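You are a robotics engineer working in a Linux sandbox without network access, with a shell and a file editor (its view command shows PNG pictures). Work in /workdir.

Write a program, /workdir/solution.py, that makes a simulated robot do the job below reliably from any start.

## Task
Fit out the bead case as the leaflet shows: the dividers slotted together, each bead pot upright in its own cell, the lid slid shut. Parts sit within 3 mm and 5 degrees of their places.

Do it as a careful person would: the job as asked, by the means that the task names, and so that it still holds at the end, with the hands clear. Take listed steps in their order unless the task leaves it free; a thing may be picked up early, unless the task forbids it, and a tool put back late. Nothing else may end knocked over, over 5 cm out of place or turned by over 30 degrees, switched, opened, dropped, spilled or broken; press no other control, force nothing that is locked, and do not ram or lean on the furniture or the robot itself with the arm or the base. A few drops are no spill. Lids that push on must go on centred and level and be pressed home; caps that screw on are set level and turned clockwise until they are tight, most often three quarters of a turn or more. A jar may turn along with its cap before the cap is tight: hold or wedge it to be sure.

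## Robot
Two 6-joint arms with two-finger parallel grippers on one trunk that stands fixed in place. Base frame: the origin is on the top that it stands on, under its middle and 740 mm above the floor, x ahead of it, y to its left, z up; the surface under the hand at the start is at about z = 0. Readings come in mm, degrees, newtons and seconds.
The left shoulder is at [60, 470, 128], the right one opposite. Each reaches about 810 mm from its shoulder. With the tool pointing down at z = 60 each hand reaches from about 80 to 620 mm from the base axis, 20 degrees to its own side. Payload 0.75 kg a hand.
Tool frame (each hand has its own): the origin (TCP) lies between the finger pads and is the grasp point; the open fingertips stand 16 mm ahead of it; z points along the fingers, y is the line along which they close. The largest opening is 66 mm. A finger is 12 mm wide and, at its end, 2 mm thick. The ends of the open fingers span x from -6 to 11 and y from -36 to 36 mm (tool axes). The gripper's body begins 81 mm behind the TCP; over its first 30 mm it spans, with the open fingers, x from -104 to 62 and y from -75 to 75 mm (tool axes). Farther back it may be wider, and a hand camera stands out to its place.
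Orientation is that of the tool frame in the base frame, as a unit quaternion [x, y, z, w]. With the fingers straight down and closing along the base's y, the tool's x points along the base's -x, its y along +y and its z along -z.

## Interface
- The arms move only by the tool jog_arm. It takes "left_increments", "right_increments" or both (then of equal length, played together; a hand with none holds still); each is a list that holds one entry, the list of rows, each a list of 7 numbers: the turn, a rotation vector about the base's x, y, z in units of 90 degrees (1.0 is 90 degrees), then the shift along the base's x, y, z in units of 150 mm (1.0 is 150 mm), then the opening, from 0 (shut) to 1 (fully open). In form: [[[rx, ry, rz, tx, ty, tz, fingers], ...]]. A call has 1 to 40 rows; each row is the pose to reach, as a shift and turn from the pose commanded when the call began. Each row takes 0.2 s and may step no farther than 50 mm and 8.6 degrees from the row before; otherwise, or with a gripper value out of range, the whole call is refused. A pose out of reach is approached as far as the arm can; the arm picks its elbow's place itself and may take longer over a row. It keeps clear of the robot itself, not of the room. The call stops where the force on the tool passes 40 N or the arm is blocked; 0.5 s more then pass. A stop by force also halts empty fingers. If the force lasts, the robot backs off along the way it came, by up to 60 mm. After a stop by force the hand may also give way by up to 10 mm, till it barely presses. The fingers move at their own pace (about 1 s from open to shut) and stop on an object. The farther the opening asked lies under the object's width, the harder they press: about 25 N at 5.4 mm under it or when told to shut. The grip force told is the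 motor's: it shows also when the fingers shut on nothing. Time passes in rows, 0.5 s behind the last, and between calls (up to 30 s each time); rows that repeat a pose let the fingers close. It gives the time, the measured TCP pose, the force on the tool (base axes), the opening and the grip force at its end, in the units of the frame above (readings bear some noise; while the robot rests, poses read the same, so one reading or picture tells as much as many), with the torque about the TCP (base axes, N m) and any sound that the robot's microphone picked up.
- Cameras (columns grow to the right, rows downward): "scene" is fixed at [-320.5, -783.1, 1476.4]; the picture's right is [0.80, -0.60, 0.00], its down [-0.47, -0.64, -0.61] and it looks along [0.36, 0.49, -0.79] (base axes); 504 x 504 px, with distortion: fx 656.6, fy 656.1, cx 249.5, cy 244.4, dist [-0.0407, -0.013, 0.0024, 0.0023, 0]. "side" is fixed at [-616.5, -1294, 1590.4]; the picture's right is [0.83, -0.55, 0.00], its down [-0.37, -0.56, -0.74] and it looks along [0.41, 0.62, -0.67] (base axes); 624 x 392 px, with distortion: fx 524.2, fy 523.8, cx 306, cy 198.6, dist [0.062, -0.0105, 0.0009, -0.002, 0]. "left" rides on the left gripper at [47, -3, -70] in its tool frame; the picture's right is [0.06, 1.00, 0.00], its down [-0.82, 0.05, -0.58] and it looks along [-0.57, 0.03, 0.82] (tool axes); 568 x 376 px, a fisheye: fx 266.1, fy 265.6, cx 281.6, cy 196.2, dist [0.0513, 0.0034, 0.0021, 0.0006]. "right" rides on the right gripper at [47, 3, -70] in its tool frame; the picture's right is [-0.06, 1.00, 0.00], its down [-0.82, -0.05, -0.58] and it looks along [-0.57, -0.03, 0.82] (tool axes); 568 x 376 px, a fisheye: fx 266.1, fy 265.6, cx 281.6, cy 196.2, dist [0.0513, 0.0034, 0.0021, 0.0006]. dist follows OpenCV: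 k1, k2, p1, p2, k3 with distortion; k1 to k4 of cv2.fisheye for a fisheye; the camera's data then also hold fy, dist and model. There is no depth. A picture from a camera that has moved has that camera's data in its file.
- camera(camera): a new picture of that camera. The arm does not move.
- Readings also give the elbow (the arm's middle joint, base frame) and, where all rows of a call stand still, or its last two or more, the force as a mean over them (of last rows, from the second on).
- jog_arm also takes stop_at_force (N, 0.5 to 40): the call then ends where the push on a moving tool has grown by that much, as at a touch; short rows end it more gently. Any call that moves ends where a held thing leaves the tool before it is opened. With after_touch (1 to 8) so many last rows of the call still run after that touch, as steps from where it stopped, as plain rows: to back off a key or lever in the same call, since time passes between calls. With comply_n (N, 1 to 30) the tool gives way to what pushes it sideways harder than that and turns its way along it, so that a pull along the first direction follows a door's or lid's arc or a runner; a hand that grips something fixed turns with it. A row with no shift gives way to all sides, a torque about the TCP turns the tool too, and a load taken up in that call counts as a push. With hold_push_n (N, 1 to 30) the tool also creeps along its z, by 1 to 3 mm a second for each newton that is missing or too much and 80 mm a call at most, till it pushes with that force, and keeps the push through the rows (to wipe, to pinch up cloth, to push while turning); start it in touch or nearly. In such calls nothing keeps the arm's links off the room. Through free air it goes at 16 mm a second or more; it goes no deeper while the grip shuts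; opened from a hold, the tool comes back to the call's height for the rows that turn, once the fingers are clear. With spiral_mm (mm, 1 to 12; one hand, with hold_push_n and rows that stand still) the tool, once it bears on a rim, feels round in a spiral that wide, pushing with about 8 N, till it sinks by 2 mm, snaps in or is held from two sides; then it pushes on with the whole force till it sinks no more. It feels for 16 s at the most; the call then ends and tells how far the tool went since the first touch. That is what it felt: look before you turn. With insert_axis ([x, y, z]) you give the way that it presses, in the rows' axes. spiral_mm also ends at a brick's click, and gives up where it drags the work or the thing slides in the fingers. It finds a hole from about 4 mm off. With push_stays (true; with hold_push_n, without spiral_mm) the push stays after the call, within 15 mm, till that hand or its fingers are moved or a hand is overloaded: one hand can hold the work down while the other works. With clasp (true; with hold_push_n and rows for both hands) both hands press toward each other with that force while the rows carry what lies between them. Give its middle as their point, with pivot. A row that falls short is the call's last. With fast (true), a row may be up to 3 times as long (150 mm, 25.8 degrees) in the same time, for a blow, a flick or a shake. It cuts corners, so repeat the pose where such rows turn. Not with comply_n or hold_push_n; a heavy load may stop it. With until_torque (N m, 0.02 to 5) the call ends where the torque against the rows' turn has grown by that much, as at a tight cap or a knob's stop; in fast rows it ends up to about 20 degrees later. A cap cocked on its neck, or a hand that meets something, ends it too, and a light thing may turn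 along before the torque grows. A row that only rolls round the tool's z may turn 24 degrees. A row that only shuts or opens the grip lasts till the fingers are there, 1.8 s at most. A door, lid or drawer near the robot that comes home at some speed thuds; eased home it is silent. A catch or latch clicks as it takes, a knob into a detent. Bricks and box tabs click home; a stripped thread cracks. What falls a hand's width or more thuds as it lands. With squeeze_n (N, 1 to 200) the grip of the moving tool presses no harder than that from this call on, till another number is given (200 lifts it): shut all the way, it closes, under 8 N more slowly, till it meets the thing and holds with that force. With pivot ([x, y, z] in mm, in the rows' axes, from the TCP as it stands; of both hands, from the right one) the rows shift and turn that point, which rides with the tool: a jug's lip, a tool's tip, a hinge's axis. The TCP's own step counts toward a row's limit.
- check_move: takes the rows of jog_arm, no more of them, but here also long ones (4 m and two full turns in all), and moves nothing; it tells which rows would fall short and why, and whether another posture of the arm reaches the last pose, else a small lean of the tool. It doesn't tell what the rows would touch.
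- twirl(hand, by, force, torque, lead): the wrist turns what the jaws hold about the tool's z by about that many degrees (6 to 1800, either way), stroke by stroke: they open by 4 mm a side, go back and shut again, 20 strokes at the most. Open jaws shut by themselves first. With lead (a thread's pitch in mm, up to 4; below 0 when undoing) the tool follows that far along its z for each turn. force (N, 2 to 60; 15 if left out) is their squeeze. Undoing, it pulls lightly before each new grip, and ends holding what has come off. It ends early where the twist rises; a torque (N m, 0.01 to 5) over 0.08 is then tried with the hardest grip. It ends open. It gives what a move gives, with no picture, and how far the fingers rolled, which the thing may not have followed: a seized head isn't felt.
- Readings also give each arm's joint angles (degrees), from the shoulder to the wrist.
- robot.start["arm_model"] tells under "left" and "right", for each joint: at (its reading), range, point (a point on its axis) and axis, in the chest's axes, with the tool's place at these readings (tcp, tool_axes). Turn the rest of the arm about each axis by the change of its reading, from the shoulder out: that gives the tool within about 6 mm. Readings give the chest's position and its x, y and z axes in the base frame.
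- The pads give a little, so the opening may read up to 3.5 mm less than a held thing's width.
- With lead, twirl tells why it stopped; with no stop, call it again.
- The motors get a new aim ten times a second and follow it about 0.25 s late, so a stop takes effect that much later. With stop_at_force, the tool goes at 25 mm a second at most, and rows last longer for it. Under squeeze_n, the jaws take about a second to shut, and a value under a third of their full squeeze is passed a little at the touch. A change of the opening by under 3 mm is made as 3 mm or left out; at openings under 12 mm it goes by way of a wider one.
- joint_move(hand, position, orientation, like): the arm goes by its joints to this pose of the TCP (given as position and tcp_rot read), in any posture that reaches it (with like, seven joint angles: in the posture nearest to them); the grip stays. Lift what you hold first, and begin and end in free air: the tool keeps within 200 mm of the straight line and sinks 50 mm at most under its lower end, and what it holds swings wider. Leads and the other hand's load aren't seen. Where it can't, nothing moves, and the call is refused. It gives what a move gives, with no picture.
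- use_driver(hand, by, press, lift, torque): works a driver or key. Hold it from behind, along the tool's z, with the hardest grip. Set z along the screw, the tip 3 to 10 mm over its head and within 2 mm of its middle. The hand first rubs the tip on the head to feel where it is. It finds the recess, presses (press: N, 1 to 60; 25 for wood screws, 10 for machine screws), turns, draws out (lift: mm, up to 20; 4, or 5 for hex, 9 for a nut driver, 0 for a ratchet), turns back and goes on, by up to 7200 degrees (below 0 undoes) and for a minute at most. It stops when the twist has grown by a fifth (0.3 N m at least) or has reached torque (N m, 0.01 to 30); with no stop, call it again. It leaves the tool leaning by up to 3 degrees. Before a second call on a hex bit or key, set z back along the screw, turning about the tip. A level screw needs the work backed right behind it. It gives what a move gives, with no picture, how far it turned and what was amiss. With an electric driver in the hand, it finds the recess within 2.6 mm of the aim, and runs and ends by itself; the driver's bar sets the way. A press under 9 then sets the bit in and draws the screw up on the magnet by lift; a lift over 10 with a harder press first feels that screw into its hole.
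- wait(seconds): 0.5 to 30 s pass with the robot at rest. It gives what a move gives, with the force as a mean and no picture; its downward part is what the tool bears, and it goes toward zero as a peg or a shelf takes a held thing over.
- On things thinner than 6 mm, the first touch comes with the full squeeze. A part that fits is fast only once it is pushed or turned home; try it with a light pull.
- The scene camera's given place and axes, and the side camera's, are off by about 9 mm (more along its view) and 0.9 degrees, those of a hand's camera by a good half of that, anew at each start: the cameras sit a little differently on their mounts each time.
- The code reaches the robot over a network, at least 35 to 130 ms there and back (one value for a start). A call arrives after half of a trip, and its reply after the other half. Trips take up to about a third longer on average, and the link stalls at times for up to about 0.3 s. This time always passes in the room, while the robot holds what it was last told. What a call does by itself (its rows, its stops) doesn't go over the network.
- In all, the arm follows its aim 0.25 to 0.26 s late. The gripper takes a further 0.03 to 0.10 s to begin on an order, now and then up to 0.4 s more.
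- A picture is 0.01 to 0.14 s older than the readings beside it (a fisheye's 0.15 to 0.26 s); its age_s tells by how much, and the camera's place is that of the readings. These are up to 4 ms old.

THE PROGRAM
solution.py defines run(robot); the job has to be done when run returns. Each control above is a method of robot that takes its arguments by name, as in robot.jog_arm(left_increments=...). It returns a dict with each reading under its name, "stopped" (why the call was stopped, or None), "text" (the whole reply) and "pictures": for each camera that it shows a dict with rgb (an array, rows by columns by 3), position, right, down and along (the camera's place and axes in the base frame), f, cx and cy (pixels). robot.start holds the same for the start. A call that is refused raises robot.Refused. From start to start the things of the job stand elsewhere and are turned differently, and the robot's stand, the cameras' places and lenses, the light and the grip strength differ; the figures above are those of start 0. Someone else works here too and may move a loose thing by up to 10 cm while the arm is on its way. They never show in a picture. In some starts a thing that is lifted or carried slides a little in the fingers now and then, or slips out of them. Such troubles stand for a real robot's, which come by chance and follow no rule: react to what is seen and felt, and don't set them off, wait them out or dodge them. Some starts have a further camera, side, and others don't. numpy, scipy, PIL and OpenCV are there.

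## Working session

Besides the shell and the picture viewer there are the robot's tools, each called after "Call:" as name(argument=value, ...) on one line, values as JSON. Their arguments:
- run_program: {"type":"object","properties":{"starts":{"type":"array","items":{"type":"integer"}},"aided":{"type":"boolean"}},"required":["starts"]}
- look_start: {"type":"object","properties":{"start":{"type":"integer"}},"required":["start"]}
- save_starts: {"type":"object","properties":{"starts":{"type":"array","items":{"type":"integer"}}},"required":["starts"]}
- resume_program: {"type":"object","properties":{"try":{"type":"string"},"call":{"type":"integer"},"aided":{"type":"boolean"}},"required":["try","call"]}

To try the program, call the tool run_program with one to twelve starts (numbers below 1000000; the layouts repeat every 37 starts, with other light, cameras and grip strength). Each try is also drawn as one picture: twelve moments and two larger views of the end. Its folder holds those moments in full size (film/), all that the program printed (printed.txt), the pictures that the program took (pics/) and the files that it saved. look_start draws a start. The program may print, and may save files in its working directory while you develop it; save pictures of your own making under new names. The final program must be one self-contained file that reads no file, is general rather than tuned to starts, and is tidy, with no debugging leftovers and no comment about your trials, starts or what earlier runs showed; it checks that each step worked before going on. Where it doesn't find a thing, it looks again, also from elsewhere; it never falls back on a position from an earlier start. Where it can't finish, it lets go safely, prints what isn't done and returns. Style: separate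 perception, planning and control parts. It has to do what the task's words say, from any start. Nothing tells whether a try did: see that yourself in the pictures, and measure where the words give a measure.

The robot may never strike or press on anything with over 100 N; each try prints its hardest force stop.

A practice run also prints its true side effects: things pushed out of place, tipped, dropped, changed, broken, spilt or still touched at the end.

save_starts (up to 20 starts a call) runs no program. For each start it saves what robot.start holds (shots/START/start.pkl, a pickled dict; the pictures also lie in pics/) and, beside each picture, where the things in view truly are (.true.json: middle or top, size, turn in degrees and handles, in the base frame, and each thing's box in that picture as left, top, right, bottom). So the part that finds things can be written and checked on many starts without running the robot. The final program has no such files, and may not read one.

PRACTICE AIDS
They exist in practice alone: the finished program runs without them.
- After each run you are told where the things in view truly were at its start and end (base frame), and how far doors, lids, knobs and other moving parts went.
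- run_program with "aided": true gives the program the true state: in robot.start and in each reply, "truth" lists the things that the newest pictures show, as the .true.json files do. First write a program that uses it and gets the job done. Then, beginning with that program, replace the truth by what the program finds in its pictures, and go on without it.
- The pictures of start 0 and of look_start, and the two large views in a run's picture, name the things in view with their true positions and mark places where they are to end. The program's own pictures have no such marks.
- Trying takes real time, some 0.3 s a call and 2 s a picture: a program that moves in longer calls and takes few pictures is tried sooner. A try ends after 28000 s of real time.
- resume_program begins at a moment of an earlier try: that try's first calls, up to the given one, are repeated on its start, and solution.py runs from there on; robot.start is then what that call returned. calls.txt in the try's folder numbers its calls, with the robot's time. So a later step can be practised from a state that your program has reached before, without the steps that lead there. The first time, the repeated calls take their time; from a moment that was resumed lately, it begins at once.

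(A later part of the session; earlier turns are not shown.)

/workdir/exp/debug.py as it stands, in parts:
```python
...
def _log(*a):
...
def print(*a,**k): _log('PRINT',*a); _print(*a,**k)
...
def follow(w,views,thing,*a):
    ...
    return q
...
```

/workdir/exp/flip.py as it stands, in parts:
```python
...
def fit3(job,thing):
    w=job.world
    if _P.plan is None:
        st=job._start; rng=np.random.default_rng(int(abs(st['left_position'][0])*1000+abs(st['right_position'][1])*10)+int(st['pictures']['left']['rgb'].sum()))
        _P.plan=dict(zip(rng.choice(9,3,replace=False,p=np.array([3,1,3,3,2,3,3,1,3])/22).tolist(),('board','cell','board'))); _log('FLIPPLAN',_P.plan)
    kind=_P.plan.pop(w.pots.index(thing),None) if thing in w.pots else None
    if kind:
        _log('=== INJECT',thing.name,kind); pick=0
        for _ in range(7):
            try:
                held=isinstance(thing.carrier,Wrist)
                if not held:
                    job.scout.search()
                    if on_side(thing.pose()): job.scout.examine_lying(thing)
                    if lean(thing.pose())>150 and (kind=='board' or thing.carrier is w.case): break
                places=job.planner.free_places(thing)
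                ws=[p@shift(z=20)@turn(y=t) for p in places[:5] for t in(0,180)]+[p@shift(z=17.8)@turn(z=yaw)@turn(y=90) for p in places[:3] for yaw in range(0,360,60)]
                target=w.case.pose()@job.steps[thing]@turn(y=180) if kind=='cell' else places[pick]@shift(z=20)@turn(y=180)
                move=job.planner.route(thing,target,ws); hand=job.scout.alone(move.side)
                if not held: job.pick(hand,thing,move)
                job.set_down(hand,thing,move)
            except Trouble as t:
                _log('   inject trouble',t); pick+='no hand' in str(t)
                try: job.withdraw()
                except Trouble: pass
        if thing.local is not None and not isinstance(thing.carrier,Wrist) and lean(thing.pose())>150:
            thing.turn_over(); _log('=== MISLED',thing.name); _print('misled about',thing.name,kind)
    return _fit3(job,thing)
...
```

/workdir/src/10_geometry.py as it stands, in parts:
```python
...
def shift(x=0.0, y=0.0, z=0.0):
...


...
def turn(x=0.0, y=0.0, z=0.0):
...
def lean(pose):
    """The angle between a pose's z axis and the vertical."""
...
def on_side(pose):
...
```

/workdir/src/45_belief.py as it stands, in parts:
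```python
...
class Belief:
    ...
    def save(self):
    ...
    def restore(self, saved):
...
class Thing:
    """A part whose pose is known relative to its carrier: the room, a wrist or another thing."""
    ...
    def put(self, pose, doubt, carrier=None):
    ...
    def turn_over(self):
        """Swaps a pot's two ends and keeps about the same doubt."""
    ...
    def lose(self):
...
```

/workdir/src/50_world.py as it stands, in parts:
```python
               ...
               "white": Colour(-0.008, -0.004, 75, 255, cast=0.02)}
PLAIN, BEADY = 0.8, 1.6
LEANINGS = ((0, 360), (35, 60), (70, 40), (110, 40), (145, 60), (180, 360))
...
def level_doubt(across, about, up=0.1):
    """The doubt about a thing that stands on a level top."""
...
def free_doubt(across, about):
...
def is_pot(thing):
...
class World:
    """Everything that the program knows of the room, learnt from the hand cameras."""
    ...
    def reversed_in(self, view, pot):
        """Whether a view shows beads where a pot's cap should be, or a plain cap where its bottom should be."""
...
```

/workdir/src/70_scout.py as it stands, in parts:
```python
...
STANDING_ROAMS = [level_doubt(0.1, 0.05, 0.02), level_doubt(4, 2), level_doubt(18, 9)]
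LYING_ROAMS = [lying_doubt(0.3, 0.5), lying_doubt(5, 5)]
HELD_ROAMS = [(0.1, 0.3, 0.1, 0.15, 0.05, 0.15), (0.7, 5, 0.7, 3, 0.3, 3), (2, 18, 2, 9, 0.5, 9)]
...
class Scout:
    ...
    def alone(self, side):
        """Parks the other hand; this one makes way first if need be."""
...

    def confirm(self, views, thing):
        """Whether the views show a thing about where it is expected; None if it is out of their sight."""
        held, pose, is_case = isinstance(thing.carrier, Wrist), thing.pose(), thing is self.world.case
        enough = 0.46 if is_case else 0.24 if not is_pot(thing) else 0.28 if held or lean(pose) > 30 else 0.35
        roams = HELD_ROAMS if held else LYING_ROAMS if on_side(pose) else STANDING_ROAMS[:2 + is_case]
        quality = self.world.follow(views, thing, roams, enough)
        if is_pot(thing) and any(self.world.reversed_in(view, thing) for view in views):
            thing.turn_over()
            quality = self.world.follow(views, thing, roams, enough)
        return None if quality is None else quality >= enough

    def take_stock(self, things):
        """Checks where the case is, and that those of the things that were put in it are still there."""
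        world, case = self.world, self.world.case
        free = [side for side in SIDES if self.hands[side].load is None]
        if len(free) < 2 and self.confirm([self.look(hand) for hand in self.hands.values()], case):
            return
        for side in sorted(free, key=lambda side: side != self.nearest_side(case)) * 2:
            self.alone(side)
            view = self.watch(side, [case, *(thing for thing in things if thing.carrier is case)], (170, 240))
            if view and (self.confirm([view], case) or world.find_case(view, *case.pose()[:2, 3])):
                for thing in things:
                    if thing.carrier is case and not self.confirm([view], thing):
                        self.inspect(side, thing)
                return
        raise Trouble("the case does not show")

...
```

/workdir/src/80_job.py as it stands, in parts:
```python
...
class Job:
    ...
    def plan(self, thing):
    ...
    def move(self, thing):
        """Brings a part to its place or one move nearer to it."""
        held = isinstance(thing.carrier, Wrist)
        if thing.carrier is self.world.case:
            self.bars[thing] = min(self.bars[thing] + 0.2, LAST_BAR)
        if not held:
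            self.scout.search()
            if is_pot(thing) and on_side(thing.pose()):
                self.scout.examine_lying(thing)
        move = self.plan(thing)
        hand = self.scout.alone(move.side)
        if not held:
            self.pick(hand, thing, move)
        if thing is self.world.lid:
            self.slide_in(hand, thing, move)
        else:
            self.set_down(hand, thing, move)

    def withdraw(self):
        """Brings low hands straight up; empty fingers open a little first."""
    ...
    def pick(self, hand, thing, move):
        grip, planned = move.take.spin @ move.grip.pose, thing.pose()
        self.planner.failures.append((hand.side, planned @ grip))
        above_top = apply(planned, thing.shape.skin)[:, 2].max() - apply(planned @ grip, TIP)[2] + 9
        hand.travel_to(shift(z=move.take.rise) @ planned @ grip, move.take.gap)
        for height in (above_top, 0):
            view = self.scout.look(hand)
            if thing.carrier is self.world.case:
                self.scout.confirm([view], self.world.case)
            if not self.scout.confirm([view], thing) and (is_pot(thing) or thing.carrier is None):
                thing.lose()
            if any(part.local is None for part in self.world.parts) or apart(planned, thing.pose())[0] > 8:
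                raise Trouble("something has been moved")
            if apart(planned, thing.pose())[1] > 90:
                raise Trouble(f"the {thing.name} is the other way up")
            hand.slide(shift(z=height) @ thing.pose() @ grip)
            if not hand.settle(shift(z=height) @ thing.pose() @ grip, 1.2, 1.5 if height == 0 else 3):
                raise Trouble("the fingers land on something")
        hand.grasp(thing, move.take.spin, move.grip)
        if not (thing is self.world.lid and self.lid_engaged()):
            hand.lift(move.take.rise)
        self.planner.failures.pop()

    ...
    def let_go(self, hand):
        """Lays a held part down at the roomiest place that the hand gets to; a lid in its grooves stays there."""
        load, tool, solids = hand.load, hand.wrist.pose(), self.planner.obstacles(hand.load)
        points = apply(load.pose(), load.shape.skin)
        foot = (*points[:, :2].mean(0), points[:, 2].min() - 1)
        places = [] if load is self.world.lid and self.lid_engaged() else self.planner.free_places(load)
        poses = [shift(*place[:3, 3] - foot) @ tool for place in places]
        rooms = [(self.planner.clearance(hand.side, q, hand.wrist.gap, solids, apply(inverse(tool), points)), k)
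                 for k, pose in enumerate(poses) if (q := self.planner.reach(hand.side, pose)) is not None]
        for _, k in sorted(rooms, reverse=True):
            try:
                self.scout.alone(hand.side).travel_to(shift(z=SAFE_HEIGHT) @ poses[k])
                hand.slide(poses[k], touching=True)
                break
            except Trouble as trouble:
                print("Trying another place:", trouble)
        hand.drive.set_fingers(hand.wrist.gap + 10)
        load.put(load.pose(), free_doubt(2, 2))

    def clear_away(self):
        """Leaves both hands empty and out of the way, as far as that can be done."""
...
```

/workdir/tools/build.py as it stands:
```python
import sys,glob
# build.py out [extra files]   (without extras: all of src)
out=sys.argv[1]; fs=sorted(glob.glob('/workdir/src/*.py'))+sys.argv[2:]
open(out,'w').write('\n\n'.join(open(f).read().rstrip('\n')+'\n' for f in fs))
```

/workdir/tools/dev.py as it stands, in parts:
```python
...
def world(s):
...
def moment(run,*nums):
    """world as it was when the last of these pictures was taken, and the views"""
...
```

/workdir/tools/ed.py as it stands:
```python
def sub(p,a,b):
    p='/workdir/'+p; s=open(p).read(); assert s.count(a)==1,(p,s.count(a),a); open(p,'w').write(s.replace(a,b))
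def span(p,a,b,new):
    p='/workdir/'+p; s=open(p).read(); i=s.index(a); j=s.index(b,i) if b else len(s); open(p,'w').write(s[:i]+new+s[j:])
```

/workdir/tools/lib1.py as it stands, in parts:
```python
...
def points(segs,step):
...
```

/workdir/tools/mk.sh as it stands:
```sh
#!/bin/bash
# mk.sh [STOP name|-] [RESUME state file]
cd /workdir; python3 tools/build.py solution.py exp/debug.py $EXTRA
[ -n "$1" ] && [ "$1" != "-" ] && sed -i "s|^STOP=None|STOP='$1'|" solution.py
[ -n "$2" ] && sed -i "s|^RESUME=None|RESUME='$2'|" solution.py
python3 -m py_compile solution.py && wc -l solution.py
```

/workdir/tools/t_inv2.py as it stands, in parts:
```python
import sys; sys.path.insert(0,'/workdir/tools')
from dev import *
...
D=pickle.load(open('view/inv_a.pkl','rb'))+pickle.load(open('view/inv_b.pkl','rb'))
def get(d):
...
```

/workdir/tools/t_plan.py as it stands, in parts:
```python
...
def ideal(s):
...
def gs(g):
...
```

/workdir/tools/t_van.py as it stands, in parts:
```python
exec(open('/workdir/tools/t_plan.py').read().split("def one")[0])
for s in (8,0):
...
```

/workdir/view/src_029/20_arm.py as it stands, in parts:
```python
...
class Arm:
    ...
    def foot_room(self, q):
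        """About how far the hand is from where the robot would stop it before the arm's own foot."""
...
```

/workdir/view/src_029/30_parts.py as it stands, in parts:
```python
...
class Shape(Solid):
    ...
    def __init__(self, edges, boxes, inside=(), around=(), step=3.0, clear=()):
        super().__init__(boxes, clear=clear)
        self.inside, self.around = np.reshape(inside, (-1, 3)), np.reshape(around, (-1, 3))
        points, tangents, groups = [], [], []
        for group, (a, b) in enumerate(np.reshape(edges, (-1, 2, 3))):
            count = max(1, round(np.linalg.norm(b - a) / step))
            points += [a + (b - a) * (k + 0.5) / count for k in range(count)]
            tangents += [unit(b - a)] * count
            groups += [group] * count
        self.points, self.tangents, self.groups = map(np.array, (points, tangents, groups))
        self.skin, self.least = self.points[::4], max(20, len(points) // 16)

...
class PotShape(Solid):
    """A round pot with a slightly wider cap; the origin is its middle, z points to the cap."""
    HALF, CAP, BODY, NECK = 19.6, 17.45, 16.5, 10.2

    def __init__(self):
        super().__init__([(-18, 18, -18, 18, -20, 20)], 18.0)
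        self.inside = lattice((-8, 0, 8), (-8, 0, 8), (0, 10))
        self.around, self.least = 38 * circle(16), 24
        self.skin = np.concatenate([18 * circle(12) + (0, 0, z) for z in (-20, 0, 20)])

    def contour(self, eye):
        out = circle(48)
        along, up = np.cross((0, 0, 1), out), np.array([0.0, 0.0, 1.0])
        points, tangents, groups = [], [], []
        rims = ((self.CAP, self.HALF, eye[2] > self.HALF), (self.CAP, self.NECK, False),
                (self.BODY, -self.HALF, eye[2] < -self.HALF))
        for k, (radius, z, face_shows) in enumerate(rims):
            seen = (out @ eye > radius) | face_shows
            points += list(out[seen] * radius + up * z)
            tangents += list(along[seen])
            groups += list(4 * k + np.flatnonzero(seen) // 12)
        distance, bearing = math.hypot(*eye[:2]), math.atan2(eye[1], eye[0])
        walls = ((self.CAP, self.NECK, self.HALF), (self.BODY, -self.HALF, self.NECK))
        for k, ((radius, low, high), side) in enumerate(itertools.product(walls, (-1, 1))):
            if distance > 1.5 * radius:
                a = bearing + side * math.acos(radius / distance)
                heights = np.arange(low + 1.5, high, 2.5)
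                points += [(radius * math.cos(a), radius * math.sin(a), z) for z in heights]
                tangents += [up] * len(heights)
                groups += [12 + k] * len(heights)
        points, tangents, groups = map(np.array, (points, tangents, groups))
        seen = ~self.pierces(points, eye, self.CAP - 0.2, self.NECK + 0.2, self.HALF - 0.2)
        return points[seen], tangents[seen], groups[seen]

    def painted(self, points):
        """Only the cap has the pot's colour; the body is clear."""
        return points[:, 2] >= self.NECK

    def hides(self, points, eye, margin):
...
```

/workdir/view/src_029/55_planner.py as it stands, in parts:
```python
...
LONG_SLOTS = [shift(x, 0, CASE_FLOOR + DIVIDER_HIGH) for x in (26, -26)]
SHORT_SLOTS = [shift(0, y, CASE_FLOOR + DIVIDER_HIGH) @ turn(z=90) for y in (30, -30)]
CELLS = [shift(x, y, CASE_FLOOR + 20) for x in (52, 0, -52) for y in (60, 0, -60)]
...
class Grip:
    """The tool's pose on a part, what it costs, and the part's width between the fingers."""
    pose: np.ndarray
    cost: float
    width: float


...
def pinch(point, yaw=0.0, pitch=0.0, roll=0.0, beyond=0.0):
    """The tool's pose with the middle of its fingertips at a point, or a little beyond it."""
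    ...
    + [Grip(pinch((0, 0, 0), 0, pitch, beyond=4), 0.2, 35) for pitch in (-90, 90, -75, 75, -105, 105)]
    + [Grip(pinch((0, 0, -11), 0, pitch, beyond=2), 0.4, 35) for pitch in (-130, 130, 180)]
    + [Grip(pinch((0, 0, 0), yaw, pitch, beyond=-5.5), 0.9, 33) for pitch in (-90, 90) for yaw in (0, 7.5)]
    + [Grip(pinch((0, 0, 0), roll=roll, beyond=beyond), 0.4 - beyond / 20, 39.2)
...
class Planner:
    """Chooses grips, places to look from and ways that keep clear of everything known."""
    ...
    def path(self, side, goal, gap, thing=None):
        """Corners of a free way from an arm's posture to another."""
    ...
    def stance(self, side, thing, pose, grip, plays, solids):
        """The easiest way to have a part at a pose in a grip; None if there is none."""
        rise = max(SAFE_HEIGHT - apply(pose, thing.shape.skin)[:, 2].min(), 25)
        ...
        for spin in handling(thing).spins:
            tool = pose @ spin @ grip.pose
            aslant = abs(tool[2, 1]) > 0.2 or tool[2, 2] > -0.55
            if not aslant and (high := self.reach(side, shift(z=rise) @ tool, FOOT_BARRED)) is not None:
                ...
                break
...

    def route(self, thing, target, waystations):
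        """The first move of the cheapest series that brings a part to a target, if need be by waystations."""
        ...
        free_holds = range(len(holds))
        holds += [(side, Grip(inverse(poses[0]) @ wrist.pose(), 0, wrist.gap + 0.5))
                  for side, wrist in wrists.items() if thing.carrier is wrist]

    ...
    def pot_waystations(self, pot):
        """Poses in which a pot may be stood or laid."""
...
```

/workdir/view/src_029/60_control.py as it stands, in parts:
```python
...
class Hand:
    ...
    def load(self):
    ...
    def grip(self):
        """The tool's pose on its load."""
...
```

View /workdir/view/a.png

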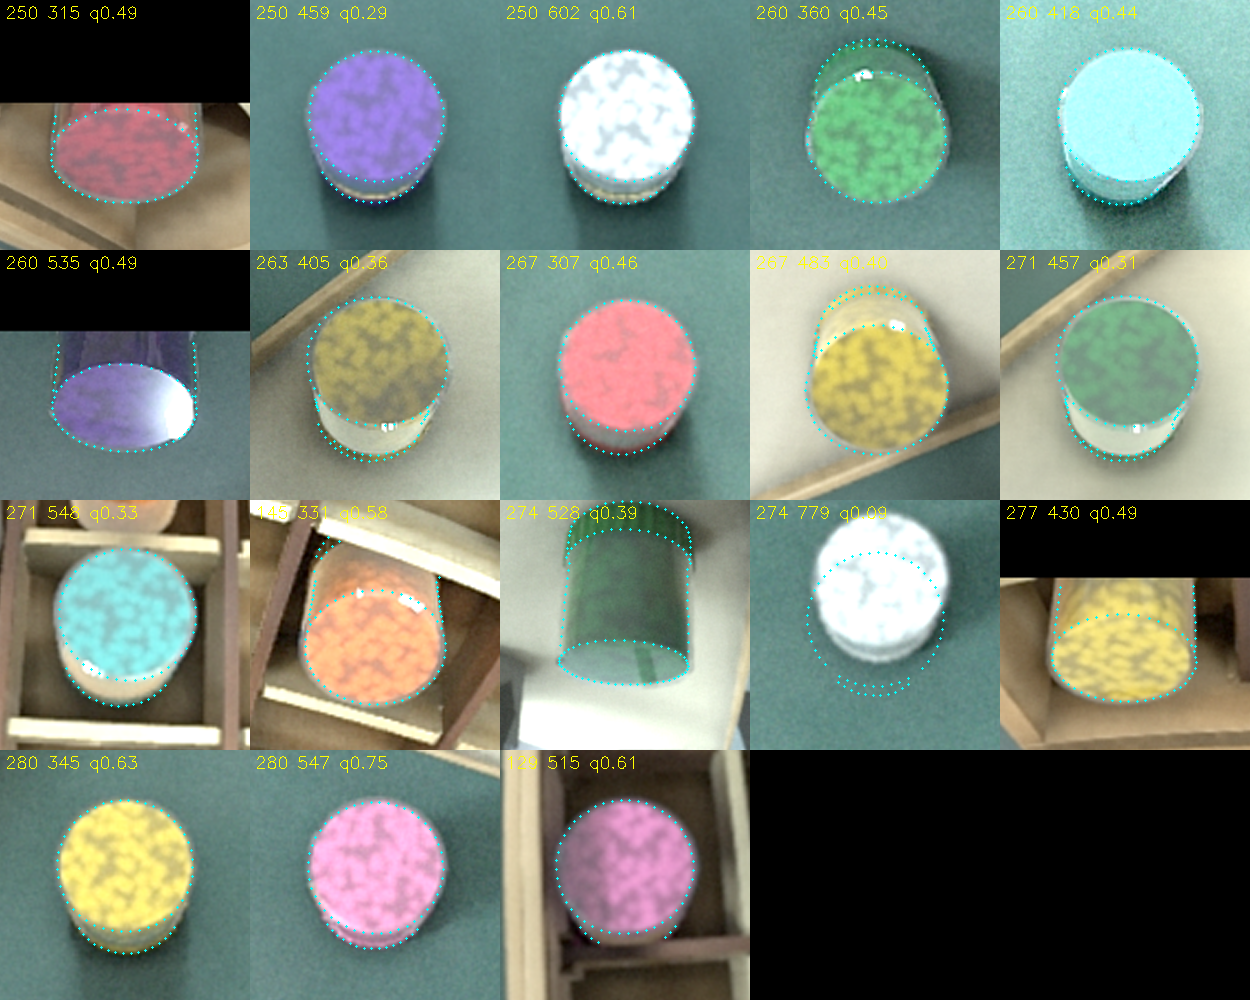

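```bash
cd /workdir && export OMP_NUM_THREADS=1 && cat > tools/t_inv3.py <<'EOF'
import sys; sys.path.insert(0,'/workdir/tools')
from t_inv2 import *
W=[get(d) for d in D[::2]]; S=[w.belief.save() for w,*_ in W]
orig=PotShape.contour; painted=PotShape.painted
def variant(r,z,paint):
    def contour(self,eye):
        p,t,g=orig(self,eye); p=p.copy()
        if eye[2]<-self.HALF-0.4*np.hypot(*eye[:2]):
            m=(g>=8)&(g<12); p[m,:2]*=r/self.BODY; p[m,2]=-z
        return p,t,g
    PotShape.contour=contour
    PotShape.painted=(lambda s,p:(p[:,2]>=s.NECK)|(p[:,2]==-z)&(np.hypot(*p[:,:2].T)<16.45)) if paint else painted
for a in ((16.5,19.6,0),(16.4,19.6,1),(16.0,19.6,0),(16.0,19.6,1),(15.7,19.6,0),(15.7,19.6,1),(15.4,19.6,1),(15.7,18.8,1)):
    variant(*a); Q=[];E=[]
    for (w,v,pot,pose),s in zip(W,S):
        w.belief.restore(s); pot.put(pose,level_doubt(1.5,.1,.3)); q=w.follow([v],pot,STANDING_ROAMS[:2],0.1)
        if q: Q.append(q); E.append(np.linalg.norm((pot.pose()-pose)[:2,3]))
    print(a,len(Q),np.percentile(Q,[5,20,50,80]),np.percentile(E,[50,80]),flush=True)
EOF
python3 tools/t_inv3.py; python3 - <<'EOF'
import cv2,numpy as np,os
os.remove('/workdir/view/a.png')
cv2.imwrite('/workdir/view/a.png',np.hstack([cv2.resize(cv2.imread('/workdir/runs/031_start280/v%d.jpg'%n),(568,376)) for n in (673,1140)]))
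EOF
```

```text
(16.5, 19.6, 0) 61 [0.33 0.39 0.49 0.6 ] [0.85 1.44]
(16.4, 19.6, 1) 61 [0.32 0.39 0.5  0.61] [0.85 1.47]
(16.0, 19.6, 0) 61 [0.36 0.44 0.53 0.63] [0.85 1.52]
(16.0, 19.6, 1) 61 [0.36 0.45 0.56 0.7 ] [0.77 1.38]
(15.7, 19.6, 0) 61 [0.34 0.41 0.5  0.6 ] [0.8  1.64]
(15.7, 19.6, 1) 61 [0.3  0.42 0.52 0.62] [0.79 1.5 ]
(15.4, 19.6, 1) 61 [0.24 0.35 0.42 0.51] [0.79 1.5 ]
(15.7, 18.8, 1) 61 [0.24 0.39 0.49 0.58] [0.7  1.12]
```

View /workdir/view/a.png

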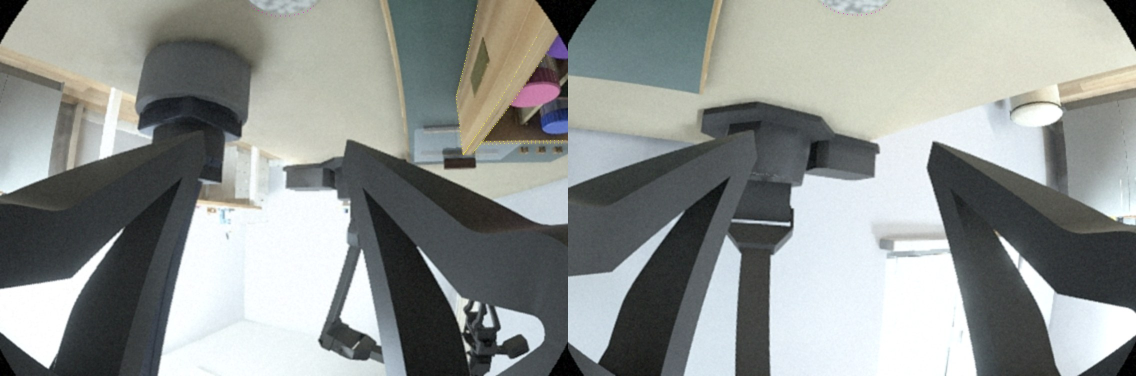

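```bash
cd /workdir && export OMP_NUM_THREADS=1 && python3 - <<'EOF'
import sys; sys.path.insert(0,'tools')
from ed import *
sub('src/30_parts.py','HALF, CAP, BODY, NECK = 19.6, 17.45, 16.5, 10.2','HALF, CAP, BODY, BEADS, NECK = 19.6, 17.45, 16.5, 16.0, 10.2')
sub('src/30_parts.py','''        points, tangents, groups = [], [], []
        rims = ((self.CAP, self.HALF, eye[2] > self.HALF), (self.CAP, self.NECK, False),
                (self.BODY, -self.HALF, eye[2] < -self.HALF))
''','''        points, tangents, groups = [], [], []
        distance, bearing = math.hypot(*eye[:2]), math.atan2(eye[1], eye[0])
        rims = ((self.CAP, self.HALF, eye[2] > self.HALF), (self.CAP, self.NECK, False),
                (self.BEADS if eye[2] < -self.HALF - 0.4 * distance else self.BODY, -self.HALF, eye[2] < -self.HALF))
''')
sub('src/30_parts.py','''        distance, bearing = math.hypot(*eye[:2]), math.atan2(eye[1], eye[0])
        walls =''','''        walls =''')
sub('src/30_parts.py','''        """Only the cap has the pot's colour; the body is clear."""
        return points[:, 2] >= self.NECK
''','''        """The cap and the beads behind the bottom have the pot's colour; the body is clear."""
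        return (points[:, 2] >= self.NECK) | (np.hypot(*points[:, :2].T) < self.BEADS + 0.1)
''')
sub('src/50_world.py','PLAIN, BEADY = 0.8, 1.6','PLAIN, BEADY = 0.75, 1.45')
span('src/70_scout.py','    def confirm(self','    def take_stock','''    def confirm(self, views, thing, may_turn=True):
        """Whether the views show a thing about where it is expected; None if it is out of their sight."""
        held, pose, is_case = isinstance(thing.carrier, Wrist), thing.pose(), thing is self.world.case
        enough = 0.46 if is_case else 0.24 if not is_pot(thing) else 0.28 if held or lean(pose) > 30 else 0.35
        roams = HELD_ROAMS if held else LYING_ROAMS if on_side(pose) else STANDING_ROAMS[:2 + is_case]
        quality = self.world.follow(views, thing, roams, enough)
        if may_turn and is_pot(thing) and any(self.world.reversed_in(view, thing) for view in views):
            thing.turn_over()
            return self.confirm(views, thing, may_turn=False)
        return None if quality is None else quality >= enough

''')
sub('src/55_planner.py','''    """The tool's pose on a part, what it costs, and the part's width between the fingers."""
    pose: np.ndarray
    cost: float
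    width: float
''','''    """The tool's pose on a part, its cost, the part's width between the fingers, and how much more it may slant."""
    pose: np.ndarray
    cost: float
    width: float
    slack: float = 0.0
''')
sub('src/55_planner.py','''    + [Grip(pinch((0, 0, -11), 0, pitch, beyond=2), 0.4, 35) for pitch in (-130, 130, 180)]
''','''    + [Grip(pinch((0, 0, -11), 0, pitch, beyond=2), 0.4, 34) for pitch in (-130, 130)]
    + [Grip(pinch((0, 0, -13), 0, pitch), 0.4, 34) for pitch in (180, -165, 165)]
''')
sub('src/55_planner.py','aslant = abs(tool[2, 1]) > 0.2 or tool[2, 2] > -0.55','aslant = max(abs(tool[2, 1]) - 0.2, tool[2, 2] + 0.55) > grip.slack')
sub('src/55_planner.py','0, wrist.gap + 0.5))','0, wrist.gap + 0.5, 0.15))')
sub('src/80_job.py','''        move = self.plan(thing)
        hand = self.scout.alone(move.side)
''','''        try:
            move = self.plan(thing)
        except Trouble:
            if held and is_pot(thing):
                self.let_go(self.hands[thing.carrier.side])
                self.withdraw()
                thing.lose()
            raise
        hand = self.scout.alone(move.side)
''')
sub('src/80_job.py','''        load.put(load.pose(), free_doubt(2, 2))
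''','''        load.put(load.pose(), free_doubt(2, 2))
        load.fell = True
''')
sub('src/80_job.py','''            if not self.scout.confirm([view], thing) and (is_pot(thing) or thing.carrier is None):
                thing.lose()
''','''            seen = self.scout.confirm([view], thing)
            if (seen is False or seen is None and height == 0) and (is_pot(thing) or thing.carrier is None):
                thing.lose()
''')
EOF
cat tools/t_plan.py | head -30; tools/tr.sh 031_start277 425 485 | grep "ROUTE\|PRINT\|adopt\|yellow" | head -30
```

```text
exec(open('/workdir/tools/t_pot.py').read().split("if __name__")[0])
from multiprocessing import Pool
def ideal(s):
    st=pickle.load(open(f'shots/{s}/start.pkl','rb')); cy,tr=truth0(s); w=World({h:Arm(h,st) for h in SIDES}); w.note(st); P=Planner(w,lambda side,qs,gap: min(w.wrists[side].arm.foot_room(q) for q in qs)>3); d=level_doubt(1,1)
    w.case.put(shift(305,cy,12),d); w.board.put(shift(325,cy-30,12),d); P.explored=True
    for t,x in zip(w.long+w.short,(62,94,126,158)): t.put(shift(305+x,cy-245,26),d); P.note_stand(t)
    w.lid.put(shift(257,cy-245,20),d); P.note_stand(w.lid)
    for t in w.pots: t.put(truepose(w,tr[t.name.replace(' ',' bead ')],cy),d)
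    for h in SIDES: w.wrists[h].note(P.rest(h),66)
    return w,P
def gs(g):
    z=g[:3,2]; return '%d/%d'%(round(np.degrees(np.arctan2(-z[0]-(z[1] if abs(g[1,0])>.5 else 0),-z[2]))),round(np.degrees(np.arcsin(g[2,1]))))
def one(s):
    w,P=ideal(s); c=w.case.pose(); out=['%d'%s]; t0=time.time()
    steps=[(t,p,[c@x for x in sl[k+1:]]) for ts,sl in((w.long,LONG_SLOTS),(w.short,SHORT_SLOTS)) for k,(t,p) in enumerate(zip(ts,sl))]+[(t,p,None) for t,p in zip(w.pots,CELLS)]+[(w.lid,LID_SHUT,[])]
    for t,p,ws in steps:
        o=t.name[:2]+':'
        for n in range(5):
            try:
                t1=time.time(); T=c@p; m=P.route(t,T,P.pot_waystations(t) if ws is None else ws); dt=time.time()-t1; wr=w.wrists[m.side]
                a=t.pose()@m.take.spin@m.grip.pose; b=m.pose@m.leave.spin@m.grip.pose
                q=P.reach(m.side,shift(z=m.take.rise)@a,0); n1=len(P.path(m.side,q,m.take.gap)); wr.note(P.reach(m.side,a,0),30); t.put(t.pose(),np.ones(6),wr); wr.note(q,30)
                q=P.reach(m.side,shift(z=m.leave.rise)@b,0); n2=len(P.path(m.side,q,35,t)); wr.note(q,30); t.put(m.pose,np.ones(6)); P.path(m.side,P.rest(m.side),66); wr.note(P.rest(m.side),66)
                o+='%s%s[%.0f,%.0f]'%(m.side[0].upper(),gs(m.grip.pose).replace('0/0','') if gs(m.grip.pose)=='0/0' else gs(m.grip.pose),min(m.take.room,9),min(m.leave.room,9))+('t%.0f'%dt if dt>8 else '')
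                if m.pose is T: break
                o+='>(%d,%d%s)'%(*m.pose[:2,3],'*' if lean(m.pose)>45 else '')
            except Trouble as e: o+=' FAIL %s'%e; t.put(c@p,np.ones(6)); [w.wrists[h].note(P.rest(h),66) for h in SIDES]; break
        out.append(o)
    print(*out,'T%.0f'%(time.time()-t0),flush=True)
if __name__=='__main__': Pool(2).map(one,[int(s) for s in sys.argv[1:]],1)
430 see yellow pot 0.47 l0.47,l0.47 [47.7 -58.6 25.0] ax[0 0] TRUE[48 -60 25] yaw225 tilt180
430 mottle yellow pot 3.84 bottom d140
430 === MISLED yellow pot
430 === FIT yellow pot
430 ROUTE yellow pot left grip[0.00 -0.09 -1.00] take(c0.51 gap43 room3.7) to[360 40 37] lean0 leave(c0.38 gap41 room3.3)
432 see yellow pot 0.30 l0.22,l0.30 [47.7 -58.6 25.0] ax[0 0.0] TRUE[48 -60 25] yaw225 tilt180
432 mottle yellow pot 4.27 cap d181
432 see yellow pot 0.32 l0.32,l0.38 [47.7 -58.6 25.0] ax[0 0] TRUE[48 -60 25] yaw225 tilt180
432 PRINT Trying the yellow pot again: something has been moved
439 adopt yellow pot 0.78 144 [49.4 -58.9 23.4] ax[1.9 2.8]
439 PRINT Trying the yellow pot again: no hand can bring the yellow pot to its place
441 PRINT Trying the yellow pot again: no hand can bring the yellow pot to its place
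443 PRINT Trying the yellow pot again: no hand can bring the yellow pot to its place
445 PRINT Trying the yellow pot again: no hand can bring the yellow pot to its place
449 PRINT Trying the yellow pot again: no hand can bring the yellow pot to its place
451 PRINT Trying the yellow pot again: no hand can bring the yellow pot to its place
453 ROUTE yellow pot left grip[-0.00 0.00 1.00] take(c1.43 gap39 room-0.2) to[459 414 32] lean180 leave(c0.01 gap46 room29.0)
455 see yellow pot 0.52 l0.52,l0.50 [49.5 -58.9 22.9] ax[3.0 1.5] TRUE[48 -60 25] yaw225 tilt180
455 mottle yellow pot 4.26 bottom d181
458 see yellow pot 0.51 l0.51,l0.51 [49.6 -59.0 22.7] ax[3.6 1.3] TRUE[48 -60 25] yaw225 tilt180
458 mottle yellow pot 4.26 bottom d137
464 see yellow pot 0.58 l0.58,l0.60,l0.60 [156.1 312.6 84.2] ax[1.8 -0.2] TRUE[154 312 89] yaw29 tilt176
464 mottle yellow pot 4.22 bottom d119
466 see yellow pot 0.56 l0.56,l0.56,l0.60 [152.8 312.7 48.4] ax[-0.3 -0.2] TRUE[151 313 53] yaw29 tilt178
466 mottle yellow pot 4.30 bottom d119
475 see yellow pot 0.76 l0.76 [152.9 314.5 19.1] ax[-0.1 -0.1] TRUE[153 314 20] yaw29 tilt180
475 mottle yellow pot 4.18 bottom d182
475 ROUTE yellow pot left grip[-0.77 0.00 0.64] take(c0.17 gap58 room25.8) to[459 414 30] lean90 leave(c0.16 gap46 room13.1)
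477 see yellow pot 0.51 l0.51,l0.51 [152.8 314.4 19.0] ax[-0.1 -0.1] TRUE[153 314 20] yaw29 tilt180
477 mottle yellow pot 1.76 bottom d147
```

```bash
cd /workdir && export OMP_NUM_THREADS=1 && cat > tools/t_plan_inv.py <<'EOF'
exec(open('/workdir/tools/t_plan.py').read().split("def one(s)")[0])
def one(s):
    rng=np.random.default_rng(s); out=[str(s)]
    for k in range(9):
        w,P=ideal(s); c=w.case.pose(); d=np.ones(6)
        for t,p in zip(w.long+w.short,LONG_SLOTS+SHORT_SLOTS): t.put(c@p,d,w.case)
        for t,p in list(zip(w.pots,CELLS))[:k]: t.put(c@p,d,w.case)
        t=w.pots[k]; j=k if rng.random()<.6 else rng.integers(k,9); off=rng.uniform(-1,1,2)*(6,10); t.put(c@shift(*off)@CELLS[j]@turn(y=180),d); o='%d@%d(%d,%d):'%(k,j,*off); t1=time.time()
        for n in range(5):
            try:
                T=c@CELLS[k]; m=P.route(t,T,P.pot_waystations(t)); o+='%s%s[%.0f]'%(m.side[0].upper(),gs(m.grip.pose),min(m.take.room,9)); t.put(m.pose,d)
                if m.pose is T: break
            except Trouble as e: o+='FAIL'; break
        out.append(o+' t%.0f\n  '%(time.time()-t1))
    print(*out,flush=True)
if __name__=='__main__': Pool(2).map(one,[int(s) for s in sys.argv[1:]],1)
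EOF
timeout 500 python3 tools/t_plan_inv.py 0 16 19 8
cat > /tmp/t.py <<'EOF'
import sys; sys.path.insert(0,'/workdir/tools')
from dev import *
for run,n,k in(('runs/031_start267',614,3),('runs/031_start271',579,4),('runs/031_start250',719,0)):
    w,(v,)=moment(run,n); P=Planner(w,lambda side,qs,gap: min(w.wrists[side].arm.foot_room(q) for q in qs)>3); P.explored=True; t=w.pots[k]
    try: m=P.route(t,w.case.pose()@CELLS[k],P.pot_waystations(t)); print(run,m.side,m.grip.pose[:3,2],m.pose[:3,3],lean(m.pose),m.take.room,m.leave.room)
    except Trouble as e: print(run,e,t.carrier,lean(t.pose()))
EOF
python3 /tmp/t.py
```

```text
0 0@4(-5,-9):L180/0[5]L-130/0[7]L-45/0[4] t50
   1@3(4,2):L-165/0[4]L-130/0[7]L-45/0[8] t44
   2@6(5,6):L-165/0[3]L-130/0[9]L-45/0[9] t61
   3@3(4,-9):L180/0[5]L-130/0[9]L-45/0[9] t37
   4@6(-3,7):FAIL t11
   5@5(-2,-1):L165/0[4]L-130/0[9]L-45/0[9] t57
   6@6(-4,3):FAIL t14
   7@7(-1,9):L-165/0[3]L-130/0[9]L45/0[9] t57
   8@8(2,3):L-165/0[3]L-130/0[9]L55/0[9]L0/-5[9] t117
  
runs/031_start267 left [ 0.85 -0.   -0.53] [373.92 182.83  32.  ] 0.0 0 18.82967809598637
runs/031_start271 no hand can bring the teal pot to its place <dev.Wrist object at 0x7fd3d703afd0> 94.88807294029316
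runs/031_start250 left [0.26 0.   0.97] [438.15 338.76  32.  ] 180.0 2.1239059635213664 31.489917407768367
```

```bash
cd /workdir && export OMP_NUM_THREADS=1 && python3 - <<'EOF'
import sys; sys.path.insert(0,'tools')
from ed import *
sub('exp/flip.py',"rng.choice(9,3,replace=False,p=np.array([3,1,3,3,2,3,3,1,3])/22).tolist(),('board','cell','board')","rng.choice(9,2,replace=False).tolist(),('board','cell')")
sub('exp/flip.py',"            thing.turn_over(); _log(","            thing.turn_over(); thing.fell=True; kind=='cell' and thing.lose(); _log(")
EOF
EXTRA=exp/flip.py tools/mk.sh lid
```

```text
2459 solution.py
```

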